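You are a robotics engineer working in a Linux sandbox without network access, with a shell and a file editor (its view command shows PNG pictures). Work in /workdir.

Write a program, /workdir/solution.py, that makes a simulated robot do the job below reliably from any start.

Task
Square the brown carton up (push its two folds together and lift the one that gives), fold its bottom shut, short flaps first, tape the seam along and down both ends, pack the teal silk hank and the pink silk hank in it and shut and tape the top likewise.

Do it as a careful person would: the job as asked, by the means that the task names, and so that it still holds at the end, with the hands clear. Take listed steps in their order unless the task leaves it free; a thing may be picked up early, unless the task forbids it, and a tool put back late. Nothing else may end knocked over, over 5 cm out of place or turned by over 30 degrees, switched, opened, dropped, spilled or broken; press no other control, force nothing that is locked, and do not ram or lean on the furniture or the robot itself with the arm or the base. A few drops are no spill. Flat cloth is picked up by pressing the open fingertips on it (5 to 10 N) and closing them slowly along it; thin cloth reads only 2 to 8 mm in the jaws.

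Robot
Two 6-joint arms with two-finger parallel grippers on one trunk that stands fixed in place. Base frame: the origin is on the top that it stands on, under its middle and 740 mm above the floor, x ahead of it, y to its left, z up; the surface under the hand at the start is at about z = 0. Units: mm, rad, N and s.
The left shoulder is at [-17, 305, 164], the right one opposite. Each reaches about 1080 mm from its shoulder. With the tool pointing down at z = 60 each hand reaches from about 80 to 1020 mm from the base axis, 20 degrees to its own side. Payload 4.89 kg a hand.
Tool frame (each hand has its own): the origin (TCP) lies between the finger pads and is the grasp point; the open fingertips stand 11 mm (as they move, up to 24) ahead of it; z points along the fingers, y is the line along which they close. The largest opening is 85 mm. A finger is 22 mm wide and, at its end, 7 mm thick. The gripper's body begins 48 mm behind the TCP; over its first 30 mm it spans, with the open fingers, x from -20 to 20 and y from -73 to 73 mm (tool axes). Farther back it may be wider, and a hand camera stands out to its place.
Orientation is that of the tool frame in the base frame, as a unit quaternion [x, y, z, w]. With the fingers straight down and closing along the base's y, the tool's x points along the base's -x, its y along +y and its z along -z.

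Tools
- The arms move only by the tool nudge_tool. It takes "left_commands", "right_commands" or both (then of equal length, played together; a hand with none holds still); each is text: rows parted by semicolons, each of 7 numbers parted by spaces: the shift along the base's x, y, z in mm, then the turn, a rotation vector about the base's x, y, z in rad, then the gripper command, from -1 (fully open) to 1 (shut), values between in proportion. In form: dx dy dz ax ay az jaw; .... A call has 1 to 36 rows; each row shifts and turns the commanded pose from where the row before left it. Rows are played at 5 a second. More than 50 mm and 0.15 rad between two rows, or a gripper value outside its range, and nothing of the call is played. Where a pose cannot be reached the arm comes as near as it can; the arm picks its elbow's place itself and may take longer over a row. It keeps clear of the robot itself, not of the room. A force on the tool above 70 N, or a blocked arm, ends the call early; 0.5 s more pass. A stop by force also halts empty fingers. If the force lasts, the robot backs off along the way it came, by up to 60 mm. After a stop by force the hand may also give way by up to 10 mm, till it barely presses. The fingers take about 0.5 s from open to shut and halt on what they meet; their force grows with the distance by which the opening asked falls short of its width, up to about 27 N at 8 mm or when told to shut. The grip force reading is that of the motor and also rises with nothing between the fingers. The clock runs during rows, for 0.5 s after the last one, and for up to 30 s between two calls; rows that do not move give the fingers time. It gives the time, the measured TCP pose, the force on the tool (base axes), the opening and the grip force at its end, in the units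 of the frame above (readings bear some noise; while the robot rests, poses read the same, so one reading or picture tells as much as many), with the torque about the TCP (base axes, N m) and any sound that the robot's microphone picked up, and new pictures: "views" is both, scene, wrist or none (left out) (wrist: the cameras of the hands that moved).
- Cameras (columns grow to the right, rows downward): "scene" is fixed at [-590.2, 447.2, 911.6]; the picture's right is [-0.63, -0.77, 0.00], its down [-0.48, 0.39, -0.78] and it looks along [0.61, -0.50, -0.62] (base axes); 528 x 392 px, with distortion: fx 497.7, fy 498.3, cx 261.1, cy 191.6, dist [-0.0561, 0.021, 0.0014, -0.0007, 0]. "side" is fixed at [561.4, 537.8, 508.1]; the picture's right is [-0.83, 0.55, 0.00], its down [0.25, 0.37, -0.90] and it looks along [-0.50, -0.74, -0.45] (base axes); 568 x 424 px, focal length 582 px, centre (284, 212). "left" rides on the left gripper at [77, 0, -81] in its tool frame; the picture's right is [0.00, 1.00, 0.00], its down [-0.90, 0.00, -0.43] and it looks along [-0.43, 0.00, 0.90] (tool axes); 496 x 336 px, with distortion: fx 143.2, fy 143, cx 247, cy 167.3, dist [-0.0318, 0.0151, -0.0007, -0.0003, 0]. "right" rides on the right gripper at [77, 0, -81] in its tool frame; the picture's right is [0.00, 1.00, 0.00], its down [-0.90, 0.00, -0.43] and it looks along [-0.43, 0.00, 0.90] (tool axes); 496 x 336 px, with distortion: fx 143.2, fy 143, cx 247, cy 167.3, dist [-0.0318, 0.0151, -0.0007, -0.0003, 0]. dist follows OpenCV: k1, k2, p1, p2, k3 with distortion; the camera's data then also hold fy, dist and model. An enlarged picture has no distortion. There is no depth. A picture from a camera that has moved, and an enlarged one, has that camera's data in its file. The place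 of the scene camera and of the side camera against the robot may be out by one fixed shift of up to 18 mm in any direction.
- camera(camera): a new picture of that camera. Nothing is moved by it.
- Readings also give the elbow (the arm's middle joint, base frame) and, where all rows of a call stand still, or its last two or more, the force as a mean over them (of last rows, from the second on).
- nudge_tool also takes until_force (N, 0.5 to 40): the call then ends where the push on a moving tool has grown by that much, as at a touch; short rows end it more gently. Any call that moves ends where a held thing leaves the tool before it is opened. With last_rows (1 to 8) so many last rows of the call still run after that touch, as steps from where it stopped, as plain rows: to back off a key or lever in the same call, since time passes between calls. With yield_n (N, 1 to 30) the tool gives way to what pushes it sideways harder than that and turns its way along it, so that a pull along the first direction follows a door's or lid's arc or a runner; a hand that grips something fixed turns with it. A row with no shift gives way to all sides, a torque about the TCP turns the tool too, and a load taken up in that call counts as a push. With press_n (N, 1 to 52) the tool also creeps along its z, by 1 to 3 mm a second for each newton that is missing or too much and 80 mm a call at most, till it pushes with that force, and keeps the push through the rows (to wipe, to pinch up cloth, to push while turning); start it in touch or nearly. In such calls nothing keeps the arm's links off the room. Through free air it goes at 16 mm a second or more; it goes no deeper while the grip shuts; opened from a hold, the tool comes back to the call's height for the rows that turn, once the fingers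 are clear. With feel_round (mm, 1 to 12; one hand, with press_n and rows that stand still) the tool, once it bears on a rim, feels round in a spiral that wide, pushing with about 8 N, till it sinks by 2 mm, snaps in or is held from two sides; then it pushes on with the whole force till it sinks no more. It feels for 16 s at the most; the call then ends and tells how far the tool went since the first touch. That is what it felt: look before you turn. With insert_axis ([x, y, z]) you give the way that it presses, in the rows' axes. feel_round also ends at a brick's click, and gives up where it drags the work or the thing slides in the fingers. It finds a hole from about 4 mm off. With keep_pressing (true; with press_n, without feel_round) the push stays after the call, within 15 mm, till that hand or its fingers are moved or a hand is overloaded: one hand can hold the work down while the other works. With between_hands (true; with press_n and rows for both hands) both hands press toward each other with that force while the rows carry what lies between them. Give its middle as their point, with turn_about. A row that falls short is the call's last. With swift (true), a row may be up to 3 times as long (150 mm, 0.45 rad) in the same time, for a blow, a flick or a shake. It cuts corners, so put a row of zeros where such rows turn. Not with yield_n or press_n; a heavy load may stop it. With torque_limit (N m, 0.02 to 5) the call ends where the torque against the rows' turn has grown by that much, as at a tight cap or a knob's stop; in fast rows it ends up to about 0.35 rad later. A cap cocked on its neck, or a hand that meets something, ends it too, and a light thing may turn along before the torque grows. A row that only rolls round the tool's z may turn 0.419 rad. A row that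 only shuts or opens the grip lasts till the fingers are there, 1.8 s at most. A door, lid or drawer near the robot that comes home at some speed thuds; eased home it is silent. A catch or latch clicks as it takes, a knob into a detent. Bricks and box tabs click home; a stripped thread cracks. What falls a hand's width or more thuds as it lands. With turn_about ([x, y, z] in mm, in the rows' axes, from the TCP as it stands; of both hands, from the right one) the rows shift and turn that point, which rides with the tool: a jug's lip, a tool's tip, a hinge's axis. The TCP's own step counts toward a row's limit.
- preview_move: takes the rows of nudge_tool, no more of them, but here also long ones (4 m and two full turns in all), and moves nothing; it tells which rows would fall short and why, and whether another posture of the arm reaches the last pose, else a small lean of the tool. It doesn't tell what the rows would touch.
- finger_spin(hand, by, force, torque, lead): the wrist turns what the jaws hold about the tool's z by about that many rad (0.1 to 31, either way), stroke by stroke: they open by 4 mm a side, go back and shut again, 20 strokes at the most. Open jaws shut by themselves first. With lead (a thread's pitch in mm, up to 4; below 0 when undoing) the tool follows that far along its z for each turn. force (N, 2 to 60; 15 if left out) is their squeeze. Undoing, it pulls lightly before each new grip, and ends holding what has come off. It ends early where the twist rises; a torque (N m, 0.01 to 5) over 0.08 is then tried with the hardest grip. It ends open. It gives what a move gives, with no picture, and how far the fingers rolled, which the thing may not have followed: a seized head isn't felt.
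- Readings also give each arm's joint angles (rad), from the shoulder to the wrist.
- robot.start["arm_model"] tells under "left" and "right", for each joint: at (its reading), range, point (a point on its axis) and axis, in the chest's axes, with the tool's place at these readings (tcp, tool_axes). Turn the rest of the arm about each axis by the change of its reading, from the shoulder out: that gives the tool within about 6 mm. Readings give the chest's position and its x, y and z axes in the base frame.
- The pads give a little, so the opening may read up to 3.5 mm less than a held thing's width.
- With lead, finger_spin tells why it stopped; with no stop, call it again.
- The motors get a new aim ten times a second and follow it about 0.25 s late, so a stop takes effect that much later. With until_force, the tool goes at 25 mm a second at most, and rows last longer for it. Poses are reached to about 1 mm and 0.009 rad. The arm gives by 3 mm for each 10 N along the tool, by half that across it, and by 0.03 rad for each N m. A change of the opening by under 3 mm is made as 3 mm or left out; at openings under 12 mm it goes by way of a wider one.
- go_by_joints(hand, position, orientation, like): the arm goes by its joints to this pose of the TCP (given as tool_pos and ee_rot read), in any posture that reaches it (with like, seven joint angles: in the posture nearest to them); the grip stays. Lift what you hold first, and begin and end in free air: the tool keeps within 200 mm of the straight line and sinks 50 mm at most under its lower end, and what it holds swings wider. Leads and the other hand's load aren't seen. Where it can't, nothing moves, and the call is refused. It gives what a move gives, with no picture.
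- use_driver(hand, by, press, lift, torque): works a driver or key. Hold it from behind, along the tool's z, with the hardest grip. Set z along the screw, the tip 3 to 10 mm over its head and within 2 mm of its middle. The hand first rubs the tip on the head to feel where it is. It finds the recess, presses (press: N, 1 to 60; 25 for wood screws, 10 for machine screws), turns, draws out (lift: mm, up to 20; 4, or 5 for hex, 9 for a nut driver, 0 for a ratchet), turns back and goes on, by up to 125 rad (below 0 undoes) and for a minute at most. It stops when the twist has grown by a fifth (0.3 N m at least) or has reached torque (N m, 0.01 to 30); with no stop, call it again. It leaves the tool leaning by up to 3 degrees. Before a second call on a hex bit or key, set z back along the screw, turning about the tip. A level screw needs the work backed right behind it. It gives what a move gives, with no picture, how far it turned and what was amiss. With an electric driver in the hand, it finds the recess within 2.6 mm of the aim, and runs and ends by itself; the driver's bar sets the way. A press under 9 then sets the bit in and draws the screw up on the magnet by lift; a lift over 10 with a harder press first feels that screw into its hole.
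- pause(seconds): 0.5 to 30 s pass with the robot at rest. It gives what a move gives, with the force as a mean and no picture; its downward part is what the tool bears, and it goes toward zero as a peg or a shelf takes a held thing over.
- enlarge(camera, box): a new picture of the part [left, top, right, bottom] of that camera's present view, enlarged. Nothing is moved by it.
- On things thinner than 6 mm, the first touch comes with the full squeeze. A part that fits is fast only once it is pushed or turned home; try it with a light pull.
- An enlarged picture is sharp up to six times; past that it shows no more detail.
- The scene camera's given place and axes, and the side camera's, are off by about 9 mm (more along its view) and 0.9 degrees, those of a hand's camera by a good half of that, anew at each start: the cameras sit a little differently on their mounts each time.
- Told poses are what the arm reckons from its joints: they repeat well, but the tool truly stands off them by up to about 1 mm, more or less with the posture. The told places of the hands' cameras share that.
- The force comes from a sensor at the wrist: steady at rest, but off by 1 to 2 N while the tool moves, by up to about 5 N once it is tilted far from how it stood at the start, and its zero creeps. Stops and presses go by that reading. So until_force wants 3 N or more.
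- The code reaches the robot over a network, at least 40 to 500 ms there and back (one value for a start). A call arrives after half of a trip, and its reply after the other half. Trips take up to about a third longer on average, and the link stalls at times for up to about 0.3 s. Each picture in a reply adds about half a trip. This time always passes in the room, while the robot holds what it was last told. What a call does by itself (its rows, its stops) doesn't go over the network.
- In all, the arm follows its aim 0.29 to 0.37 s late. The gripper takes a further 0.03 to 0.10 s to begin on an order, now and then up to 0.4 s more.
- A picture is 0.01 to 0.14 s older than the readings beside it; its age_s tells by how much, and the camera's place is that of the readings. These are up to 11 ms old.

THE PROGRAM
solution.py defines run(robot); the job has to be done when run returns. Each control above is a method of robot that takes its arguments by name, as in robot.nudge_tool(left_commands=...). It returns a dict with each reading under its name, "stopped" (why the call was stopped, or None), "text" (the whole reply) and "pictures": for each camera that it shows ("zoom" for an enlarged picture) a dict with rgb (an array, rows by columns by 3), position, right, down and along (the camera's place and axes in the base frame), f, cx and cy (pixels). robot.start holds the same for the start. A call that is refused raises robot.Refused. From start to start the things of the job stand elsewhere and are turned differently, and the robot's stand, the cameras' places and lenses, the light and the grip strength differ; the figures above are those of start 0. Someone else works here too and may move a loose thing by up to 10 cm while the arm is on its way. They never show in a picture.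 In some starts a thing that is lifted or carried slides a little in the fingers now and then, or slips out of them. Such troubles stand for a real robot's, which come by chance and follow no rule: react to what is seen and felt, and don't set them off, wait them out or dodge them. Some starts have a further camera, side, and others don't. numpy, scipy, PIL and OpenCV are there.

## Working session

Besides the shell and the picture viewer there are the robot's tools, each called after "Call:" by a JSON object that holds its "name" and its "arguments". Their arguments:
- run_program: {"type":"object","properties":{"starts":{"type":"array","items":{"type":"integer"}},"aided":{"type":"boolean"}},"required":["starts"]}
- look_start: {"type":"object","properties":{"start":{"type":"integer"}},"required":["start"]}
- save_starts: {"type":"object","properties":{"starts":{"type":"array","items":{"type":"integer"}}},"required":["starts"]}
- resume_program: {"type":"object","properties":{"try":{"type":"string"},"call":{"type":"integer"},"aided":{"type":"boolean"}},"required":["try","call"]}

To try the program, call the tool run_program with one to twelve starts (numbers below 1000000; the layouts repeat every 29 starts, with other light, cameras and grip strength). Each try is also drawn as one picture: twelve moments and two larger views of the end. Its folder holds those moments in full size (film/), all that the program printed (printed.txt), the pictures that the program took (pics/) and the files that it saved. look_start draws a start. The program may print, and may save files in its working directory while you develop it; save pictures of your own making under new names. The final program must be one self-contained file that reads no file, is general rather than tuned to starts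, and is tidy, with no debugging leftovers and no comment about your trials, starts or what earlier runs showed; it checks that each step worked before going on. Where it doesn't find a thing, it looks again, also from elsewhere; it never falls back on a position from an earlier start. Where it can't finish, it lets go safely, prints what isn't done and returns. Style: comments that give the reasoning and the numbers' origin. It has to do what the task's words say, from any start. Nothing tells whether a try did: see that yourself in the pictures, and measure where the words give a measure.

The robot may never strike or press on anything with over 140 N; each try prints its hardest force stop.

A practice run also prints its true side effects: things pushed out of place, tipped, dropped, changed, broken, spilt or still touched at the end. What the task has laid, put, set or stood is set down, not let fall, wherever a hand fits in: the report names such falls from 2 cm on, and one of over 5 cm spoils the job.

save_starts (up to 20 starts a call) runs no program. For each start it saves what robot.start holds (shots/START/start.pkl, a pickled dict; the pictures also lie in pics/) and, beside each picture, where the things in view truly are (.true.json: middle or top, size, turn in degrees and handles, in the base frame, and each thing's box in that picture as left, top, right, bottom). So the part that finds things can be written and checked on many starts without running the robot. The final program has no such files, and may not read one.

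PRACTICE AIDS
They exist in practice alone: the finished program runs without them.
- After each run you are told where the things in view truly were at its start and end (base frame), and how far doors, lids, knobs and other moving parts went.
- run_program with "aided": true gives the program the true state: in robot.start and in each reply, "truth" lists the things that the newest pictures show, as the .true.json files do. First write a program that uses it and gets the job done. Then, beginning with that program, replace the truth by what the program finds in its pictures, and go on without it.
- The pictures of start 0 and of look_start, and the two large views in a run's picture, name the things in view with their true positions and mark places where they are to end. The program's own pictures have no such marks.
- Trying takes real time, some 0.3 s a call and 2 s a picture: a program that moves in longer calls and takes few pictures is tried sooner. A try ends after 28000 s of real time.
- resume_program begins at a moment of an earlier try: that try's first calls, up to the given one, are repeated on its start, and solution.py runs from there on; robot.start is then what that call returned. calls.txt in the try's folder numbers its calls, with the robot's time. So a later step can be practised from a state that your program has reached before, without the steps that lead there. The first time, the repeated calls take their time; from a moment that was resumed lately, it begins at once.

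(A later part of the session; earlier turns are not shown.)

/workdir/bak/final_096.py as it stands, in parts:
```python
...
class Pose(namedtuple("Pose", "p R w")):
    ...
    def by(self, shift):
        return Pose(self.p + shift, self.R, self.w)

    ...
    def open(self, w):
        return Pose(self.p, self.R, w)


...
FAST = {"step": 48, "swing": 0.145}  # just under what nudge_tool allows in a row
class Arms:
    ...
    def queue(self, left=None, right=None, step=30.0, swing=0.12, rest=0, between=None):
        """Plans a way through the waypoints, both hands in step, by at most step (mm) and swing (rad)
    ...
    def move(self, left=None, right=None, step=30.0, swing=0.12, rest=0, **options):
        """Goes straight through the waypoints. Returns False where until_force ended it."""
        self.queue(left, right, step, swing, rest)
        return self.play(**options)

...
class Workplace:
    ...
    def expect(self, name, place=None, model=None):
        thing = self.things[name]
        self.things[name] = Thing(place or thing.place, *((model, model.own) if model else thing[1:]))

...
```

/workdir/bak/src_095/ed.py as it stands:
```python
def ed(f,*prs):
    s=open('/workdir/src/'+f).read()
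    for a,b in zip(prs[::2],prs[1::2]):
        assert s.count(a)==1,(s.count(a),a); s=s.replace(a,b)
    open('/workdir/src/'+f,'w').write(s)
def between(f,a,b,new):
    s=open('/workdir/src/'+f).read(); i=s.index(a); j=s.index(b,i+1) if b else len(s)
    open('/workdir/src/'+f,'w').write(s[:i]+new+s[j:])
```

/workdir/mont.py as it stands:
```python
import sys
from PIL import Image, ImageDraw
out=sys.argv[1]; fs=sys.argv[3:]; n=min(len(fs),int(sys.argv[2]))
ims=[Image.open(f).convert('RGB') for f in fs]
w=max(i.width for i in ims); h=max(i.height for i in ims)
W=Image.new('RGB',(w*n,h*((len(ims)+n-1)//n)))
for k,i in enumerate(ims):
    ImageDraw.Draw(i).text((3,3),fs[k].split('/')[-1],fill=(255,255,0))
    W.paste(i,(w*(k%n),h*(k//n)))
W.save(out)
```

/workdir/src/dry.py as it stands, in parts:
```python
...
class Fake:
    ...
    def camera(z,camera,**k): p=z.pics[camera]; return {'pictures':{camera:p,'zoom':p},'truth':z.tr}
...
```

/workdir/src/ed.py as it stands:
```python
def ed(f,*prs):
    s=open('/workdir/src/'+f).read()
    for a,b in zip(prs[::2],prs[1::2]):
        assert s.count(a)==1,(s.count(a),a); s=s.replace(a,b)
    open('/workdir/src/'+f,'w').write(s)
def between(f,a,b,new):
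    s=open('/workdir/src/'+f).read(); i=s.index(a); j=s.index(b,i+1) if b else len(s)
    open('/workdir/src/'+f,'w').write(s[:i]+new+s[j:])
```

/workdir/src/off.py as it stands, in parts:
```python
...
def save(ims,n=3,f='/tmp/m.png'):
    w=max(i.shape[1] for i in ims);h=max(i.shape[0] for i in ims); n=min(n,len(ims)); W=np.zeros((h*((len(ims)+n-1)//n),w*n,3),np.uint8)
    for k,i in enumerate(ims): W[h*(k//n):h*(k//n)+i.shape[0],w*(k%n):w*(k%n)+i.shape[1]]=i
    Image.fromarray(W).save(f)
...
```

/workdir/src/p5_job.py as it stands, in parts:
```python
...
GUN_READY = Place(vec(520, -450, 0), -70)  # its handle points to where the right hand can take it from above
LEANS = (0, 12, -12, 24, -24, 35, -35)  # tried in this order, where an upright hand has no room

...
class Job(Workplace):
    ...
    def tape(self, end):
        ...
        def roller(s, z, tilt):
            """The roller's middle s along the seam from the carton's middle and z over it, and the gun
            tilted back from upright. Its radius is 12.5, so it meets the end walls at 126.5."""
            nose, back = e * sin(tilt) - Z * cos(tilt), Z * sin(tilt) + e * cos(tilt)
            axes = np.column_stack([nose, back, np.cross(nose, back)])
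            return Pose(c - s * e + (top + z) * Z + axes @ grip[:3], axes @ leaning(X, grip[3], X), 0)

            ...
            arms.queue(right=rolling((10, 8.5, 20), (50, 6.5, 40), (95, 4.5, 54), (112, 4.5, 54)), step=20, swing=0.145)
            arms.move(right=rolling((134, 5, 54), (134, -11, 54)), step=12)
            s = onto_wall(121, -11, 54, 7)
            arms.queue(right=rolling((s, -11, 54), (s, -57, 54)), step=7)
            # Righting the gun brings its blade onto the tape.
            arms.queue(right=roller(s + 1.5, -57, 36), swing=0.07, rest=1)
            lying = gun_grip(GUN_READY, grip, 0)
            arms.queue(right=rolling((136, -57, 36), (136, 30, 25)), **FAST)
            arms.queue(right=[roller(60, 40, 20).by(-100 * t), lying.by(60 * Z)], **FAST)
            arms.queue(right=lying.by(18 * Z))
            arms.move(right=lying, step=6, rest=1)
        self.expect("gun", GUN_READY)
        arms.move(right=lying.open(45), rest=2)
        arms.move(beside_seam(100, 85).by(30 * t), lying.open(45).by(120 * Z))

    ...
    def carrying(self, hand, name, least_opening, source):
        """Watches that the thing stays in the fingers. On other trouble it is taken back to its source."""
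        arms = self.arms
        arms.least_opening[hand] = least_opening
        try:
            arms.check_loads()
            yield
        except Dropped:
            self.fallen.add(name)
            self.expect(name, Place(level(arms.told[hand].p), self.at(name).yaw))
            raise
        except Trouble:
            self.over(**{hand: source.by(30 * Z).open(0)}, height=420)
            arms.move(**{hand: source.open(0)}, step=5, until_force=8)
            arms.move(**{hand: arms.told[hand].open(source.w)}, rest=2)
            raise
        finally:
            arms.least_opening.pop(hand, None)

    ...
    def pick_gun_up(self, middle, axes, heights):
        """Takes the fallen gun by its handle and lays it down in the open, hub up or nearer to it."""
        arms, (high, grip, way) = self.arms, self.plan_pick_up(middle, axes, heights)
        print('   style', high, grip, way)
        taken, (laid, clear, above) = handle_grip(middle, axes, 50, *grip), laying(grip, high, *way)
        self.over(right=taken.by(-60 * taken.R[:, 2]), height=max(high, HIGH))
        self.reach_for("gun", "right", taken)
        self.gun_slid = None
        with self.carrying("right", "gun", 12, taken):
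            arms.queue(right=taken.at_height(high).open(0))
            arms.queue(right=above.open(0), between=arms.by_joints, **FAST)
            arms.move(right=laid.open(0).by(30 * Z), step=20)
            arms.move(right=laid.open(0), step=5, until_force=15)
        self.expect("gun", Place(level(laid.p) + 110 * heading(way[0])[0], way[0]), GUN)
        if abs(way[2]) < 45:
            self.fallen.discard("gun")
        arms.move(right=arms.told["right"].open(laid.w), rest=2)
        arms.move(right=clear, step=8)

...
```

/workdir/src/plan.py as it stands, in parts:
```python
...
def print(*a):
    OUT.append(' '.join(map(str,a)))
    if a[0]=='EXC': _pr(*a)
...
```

View /tmp/tape096_0.png

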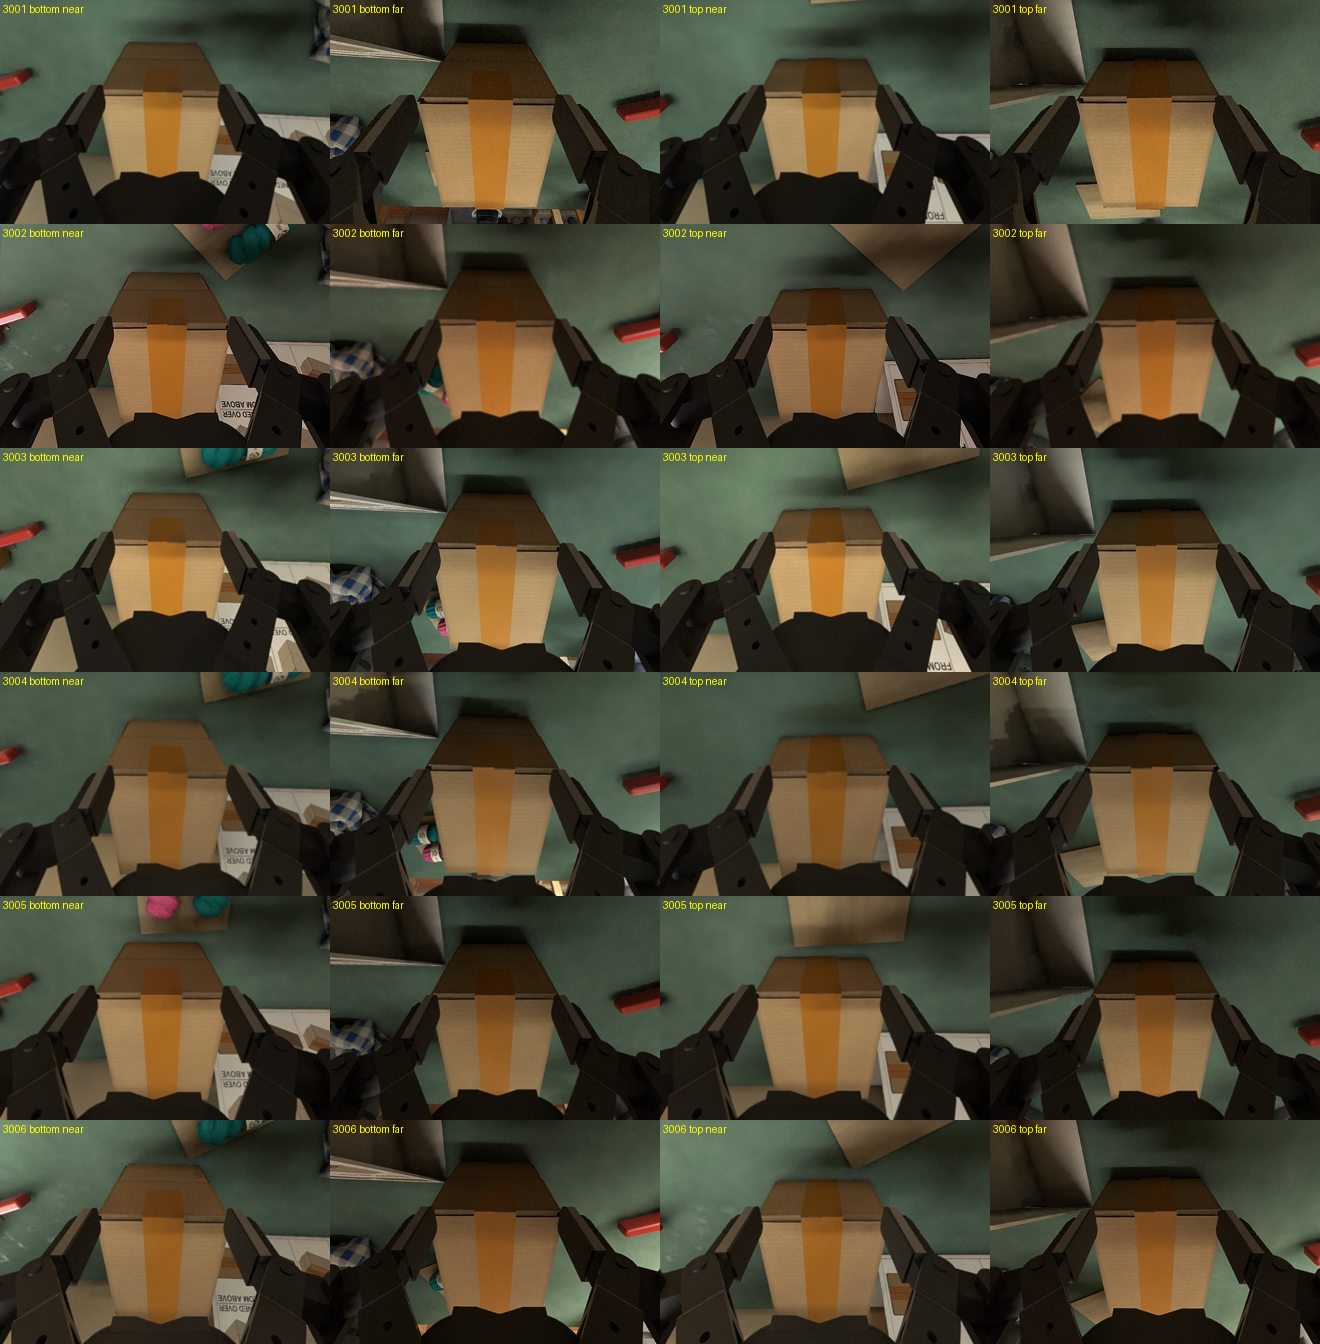

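View /tmp/tape096_1.png

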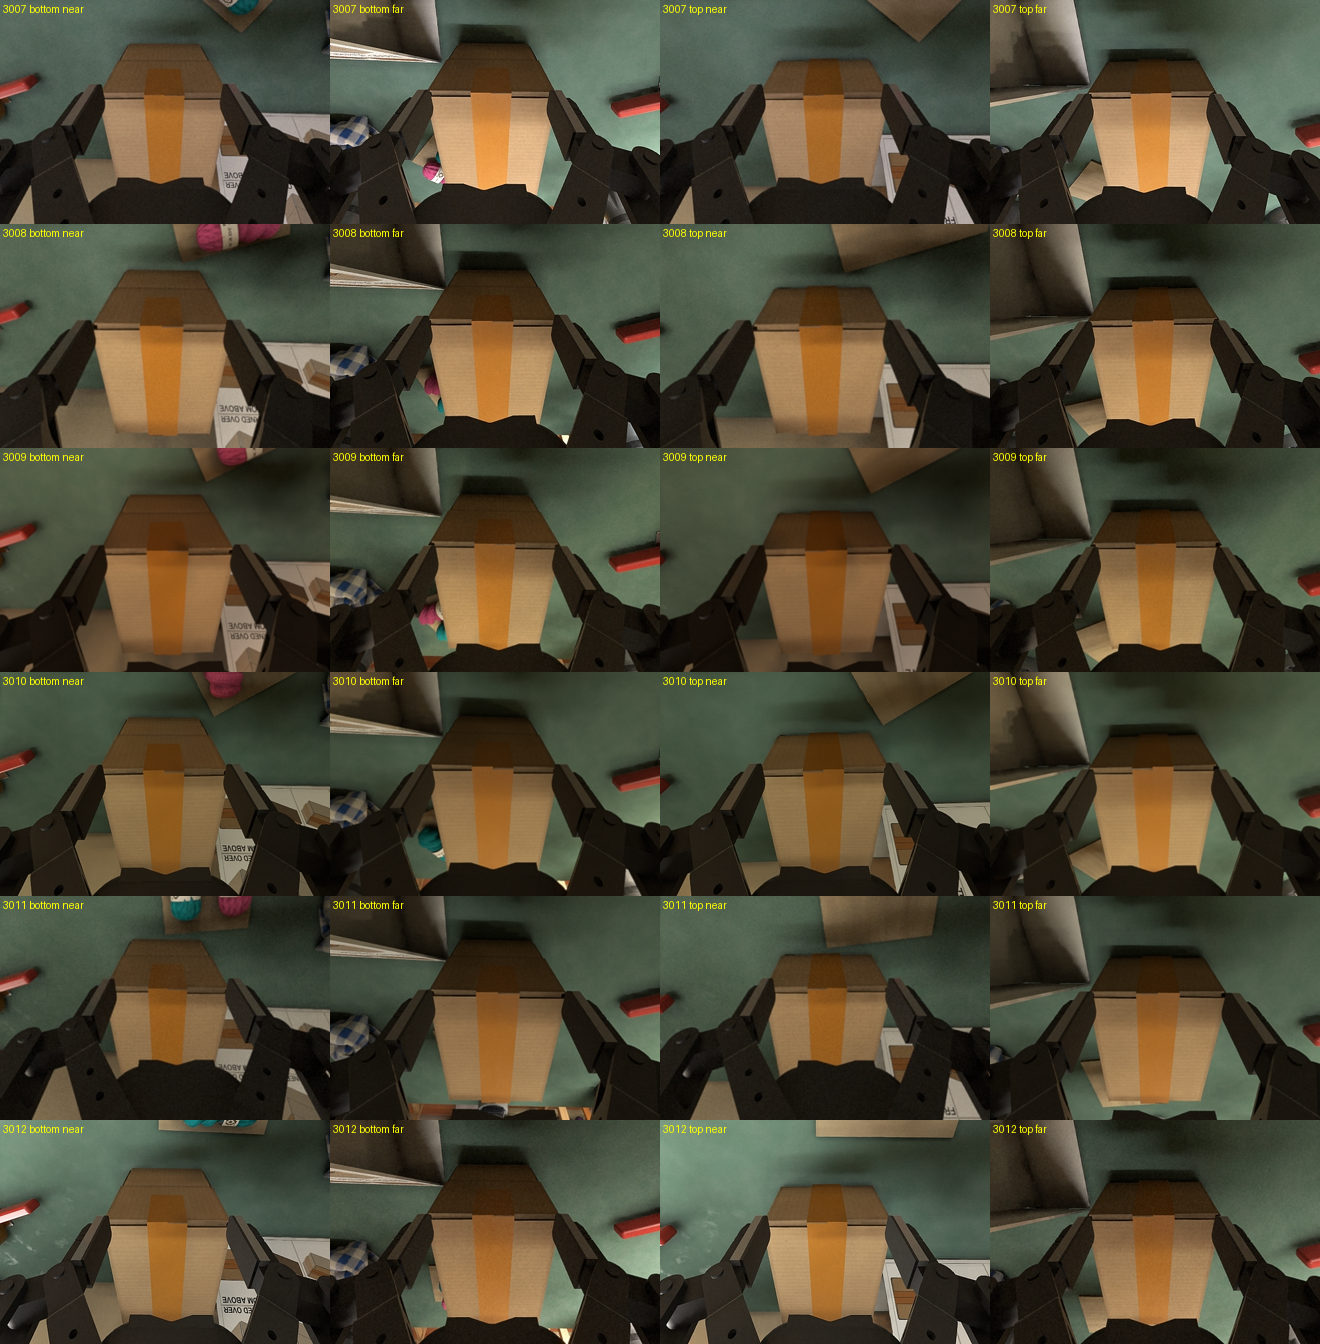

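```bash
cd /workdir && sed -n 158,175p runs/096_start3002/calls.txt | awk '{printf "%s:%s%s ",$1,$2,substr($4,1,1)}'; cat > solution.py <<'E'
def run(robot):
    print(robot.start["stopped"]); print(robot.start["text"])
    from PIL import Image
    for c in ("right","scene"):
        Image.fromarray(robot.camera(camera=c)["pictures"][c]["rgb"]).save("probe_%s.png"%c)
E
ls runs/096_start3004/pics | grep png | awk -F_ '$1>=190 && $1<=240' | tr '\n' ' '; python3 mont.py /tmp/m3008.png 4 runs/096_start3008/pics/{281,287,290,299}_zoom.png runs/096_start3003/pics/{251,254,259,261}_zoom.png
```

```text
158:313.9n 159:313.9c 160:315.6n 161:323.5n 162:324.6n 163:324.6c 164:329.9n 165:331.2n 166:339.1n 167:340.2n 168:341.6n 169:343.1n 170:347.3n 171:347.4e 172:347.5e 173:355.6n 174:356.9n 175:356.9e 190_right.png 195_right.png 204_zoom.png 205_zoom.png 207_zoom.png 209_zoom.png 212_zoom.png 214_zoom.png 216_zoom.png 218_zoom.png 220_zoom.png 222_zoom.png 235_zoom.png 236_zoom.png 239_zoom.png 240_zoom.png 
```

Call:
{"name": "resume_program", "arguments": {"try": "096_start3004", "call": 168, "aided": true}}

```text
start 3004: the program ran to its end; ended at 356 s after 2 calls; force stops 1, the hardest at 87 N; side effects: post gun is still touched; picture: runs/097_start3004/film.png
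truly, at the start (base frame, mm): brown carton middle [116.0, -170.0, 2.0], turned -111.0 degrees; teal silk hank middle [244.0, 153.0, 27.0], turned -73.0 degrees; brown carton inside top [79.0, -156.0, 79.0], turned -111.0 degrees; pink silk hank middle [162.0, 128.0, 27.0], turned -73.0 degrees; carton leaflet middle [489.0, -207.0, 133.0], turned -86.0 degrees; brown carton front top flap middle [194.0, -200.0, 2.0], turned to 0.0 degrees (shut 90.0, open 0.0); brown carton left top flap middle [203.0, -166.0, 8.0], turned to 0.0 degrees (shut 90.0, open 0.0); brown carton back top flap middle [141.0, -340.0, 11.0], turned to 0.0 degrees (shut 90.0, open 0.0); red tape gun middle [227.0, -606.0, 29.0], turned 2.0 degrees; brown carton left wall middle [128.0, -137.0, 8.0], turned to 2.0 degrees (shut 90.0, open 0.0)
truly, at the end (base frame, mm): brown carton middle [466.0, -80.0, 122.0], turned 2.0 degrees; teal silk hank middle [244.0, 153.0, 27.0], turned -73.0 degrees; brown carton inside top [463.0, -3.0, 161.0], turned 2.0 degrees; pink silk hank middle [162.0, 128.0, 27.0], turned -73.0 degrees; brown carton back bottom flap middle [465.0, 35.0, 167.0], turned to 90.3 degrees (shut 90.0, open 0.0); brown carton back wall middle [464.0, 74.0, 122.0], turned to 91.2 degrees (shut 90.0, open 0.0); red tape gun middle [501.0, -428.0, 29.0], turned -75.0 degrees; brown carton left bottom flap middle [391.0, -6.0, 163.0], turned to 90.0 degrees (shut 90.0, open 0.0); brown carton front bottom flap middle [465.0, -42.0, 167.0], turned to 90.3 degrees (shut 90.0, open 0.0); brown carton left wall middle [353.0, -7.0, 122.0], turned to 88.8 degrees (shut 90.0, open 0.0); brown carton back top flap middle [464.0, 73.0, 38.0], turned to 0.8 degrees (shut 90.0, open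 0.0); brown carton left top flap middle [353.0, -7.0, 42.0], turned to 0.3 degrees (shut 90.0, open 0.0); brown carton front top flap middle [466.0, -80.0, 38.0], turned to 0.7 degrees (shut 90.0, open 0.0); carton leaflet middle [622.0, 326.0, 133.0], turned -90.0 degrees; order board middle [203.0, 140.0, 3.0], turned -163.0 degrees; blue towel middle [290.0, 366.0, 26.0], its own corners [[234.0, 280.0, 9.0], [267.0, 335.0, 1.0], [325.0, 450.0, 1.0], [230.0, 330.0, 14.0]], 16% lying open
truly, parts that move: brown carton front top flap turns from 90 (shut) to 0 (open) degrees: 0 at the start, 0 to 1.3 on the way, 0.7 at the end; brown carton left top flap turns from 90 (shut) to 0 (open) degrees: 0 at the start, 0 to 0.3 on the way, 0.3 at the end; brown carton back top flap turns from 90 (shut) to 0 (open) degrees: 0 at the start, -0.1 to 0.8 on the way, 0.8 at the end; brown carton left wall turns from 90 (shut) to 0 (open) degrees: 2 at the start, 2 to 134.8 on the way, 88.8 at the end; brown carton back wall turns from 90 (shut) to 0 (open) degrees: 178 at the start, 45.2 to 178 on the way, 91.2 at the end; brown carton left bottom flap turns from 90 (shut) to 0 (open) degrees: 0 at the start, 0 to 168.8 on the way, 90 at the end; brown carton front bottom flap turns from 90 (shut) to 0 (open) degrees: 0 at the start, 0 to 90.3 on the way, 90.3 at the end; brown carton back bottom flap turns from 90 (shut) to 0 (open) degrees: 0 at the start, 0 to 90.3 on the way, 90.3 at the end
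None
t: 355.1
left_tool_pos: [461.0, 64.8, 213.2]
left_ee_rot: [0.676, 0.703, -0.148, 0.162]
left_wrist_force: [-1.2, -0.2, 0.5]
left_wrist_torque: [0.09, -0.17, 0.05]
left_gripper_width: 80.5
left_finger_force: 0.0
left_joint angles: [0.278, -0.005, 0.0, 2.033, 2.185, 1.155, -1.22]
left_elbow: [55.9, 414.0, 588.9]
right_tool_pos: [465.3, -369.4, 70.9]
right_ee_rot: [0.762, -0.536, 0.298, 0.206]
right_wrist_force: [-1.8, 2.3, 10.9]
right_wrist_torque: [0.13, -0.04, 0.06]
right_gripper_width: 0.0
right_finger_force: 28.7
right_joint angles: [0.192, 0.223, 0.0, 2.417, 2.786, 2.3, -1.78]
right_elbow: [151.0, -394.9, 579.0]
left joints allow a turn about the tool's z of: [1.745, -4.189]
chest position: [-0.1, 0.0, 164.1]
chest axes: [[1.0, 0.0, 0.0002], [0.0, 1.0, -0.0001], [-0.0002, 0.0001, 1.0]]
stops so far: 1, the hardest at 87 N
```

```bash
cd /workdir && cp bak/final_096.py solution.py; d=$(ls -d runs/097_*); python3 mont.py /tmp/m3004.png 3 runs/096_start3004/pics/195_right.png $d/probe_right.png $d/probe_scene.png
```

```text
(no output)
```

View /tmp/m3004.png

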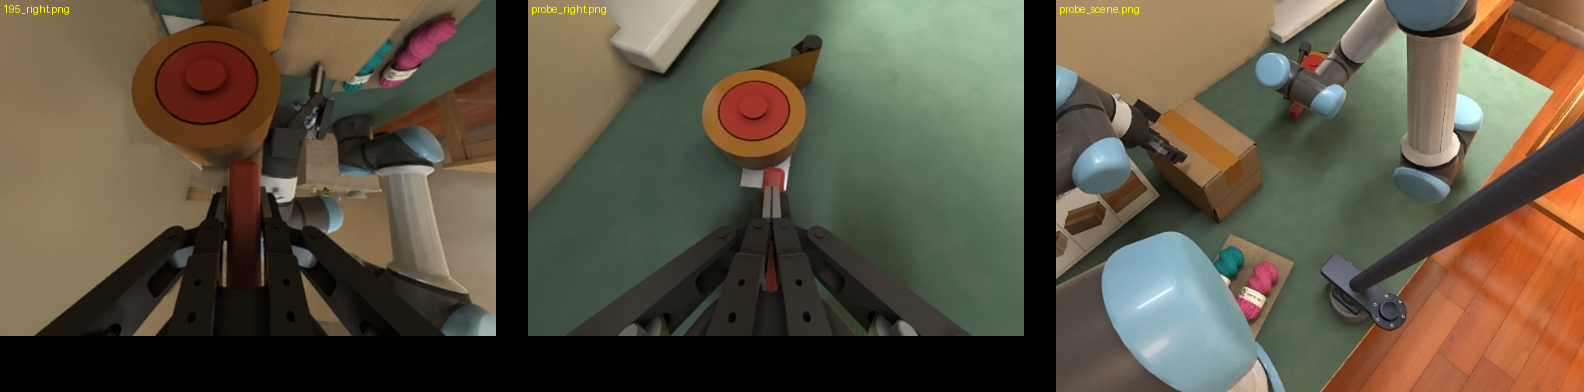

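View /tmp/m3008.png

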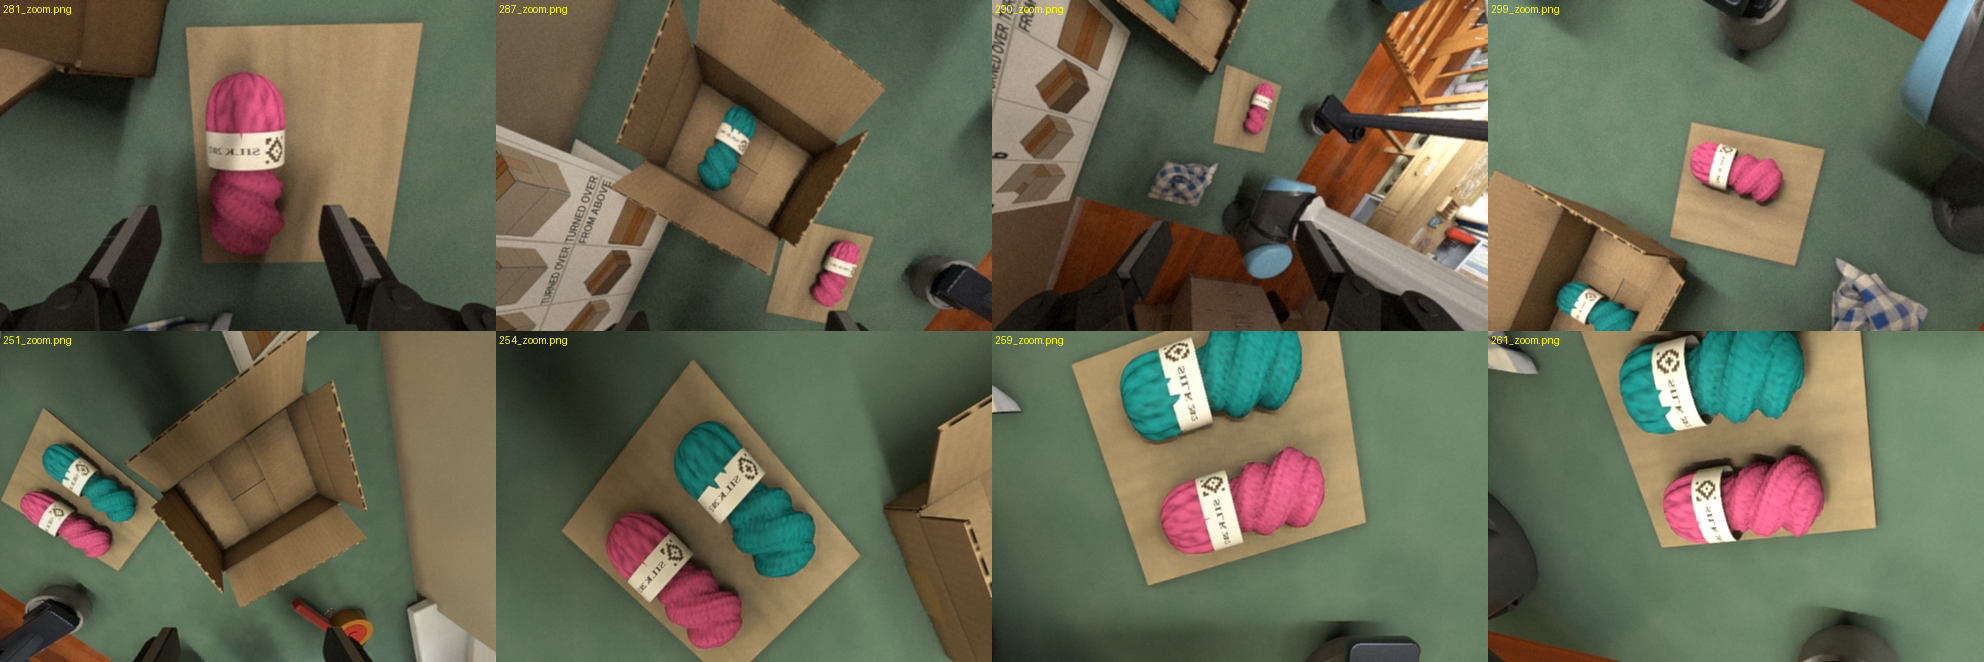

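```bash
cd /workdir/src && python3 - <<'E'
exec(open('ed.py').read())
ed('p5_job.py',
'''            arms.queue(right=[roller(60, 40, 20).by(-100 * t), lying.by(60 * Z)], **FAST)
            arms.queue(right=lying.by(18 * Z))
            arms.move(right=lying, step=6, rest=1)
        self.expect("gun", GUN_READY)
        arms.move(right=lying.open(45), rest=2)
''',
'''            arms.move(right=[roller(60, 40, 20).by(-100 * t), lying.by(FEELING * Z)], **FAST)
            arms.move(right=lying, step=5, rest=1, until_force=20)
        self.expect("gun", GUN_READY)
        arms.move(right=arms.told["right"].open(45), rest=2)
''',
'source.by(30 * Z).open(0)','source.by(FEELING * Z).open(0)',
'laid.open(0).by(30 * Z)','laid.open(0).by(FEELING * Z)',
'LEANS = (0,','FEELING = 55  # the gun is set down by feel from this height: if it has slipped out, the fingertips meet it at 40\nLEANS = (0,')
E
./mk && ./dr 3 2>&1 | grep -v '^ *$' | tail -4; ./fin; awk 'length>120{print FNR": "length}' ../solution.py; diff ../bak/final_096.py ../solution.py
```

```text
10:slide_carton_aside#336
11:slide_leaflet#353
END 371 695s 
dry done
1943 ../solution.py
1235a1236
> FEELING = 55  # the gun is set down by feel from this height: if it has slipped out, the fingertips meet it at 40
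1715,1717c1716,1717
<             arms.queue(right=[roller(60, 40, 20).by(-100 * t), lying.by(60 * Z)], **FAST)
<             arms.queue(right=lying.by(18 * Z))
<             arms.move(right=lying, step=6, rest=1)
---
>             arms.move(right=[roller(60, 40, 20).by(-100 * t), lying.by(FEELING * Z)], **FAST)
>             arms.move(right=lying, step=5, rest=1, until_force=20)
1719c1719
<         arms.move(right=lying.open(45), rest=2)
---
>         arms.move(right=arms.told["right"].open(45), rest=2)
1802c1802
<             self.over(**{hand: source.by(30 * Z).open(0)}, height=420)
---
>             self.over(**{hand: source.by(FEELING * Z).open(0)}, height=420)
1833c1833
<             arms.move(right=laid.open(0).by(30 * Z), step=20)
---
>             arms.move(right=laid.open(0).by(FEELING * Z), step=20)
```

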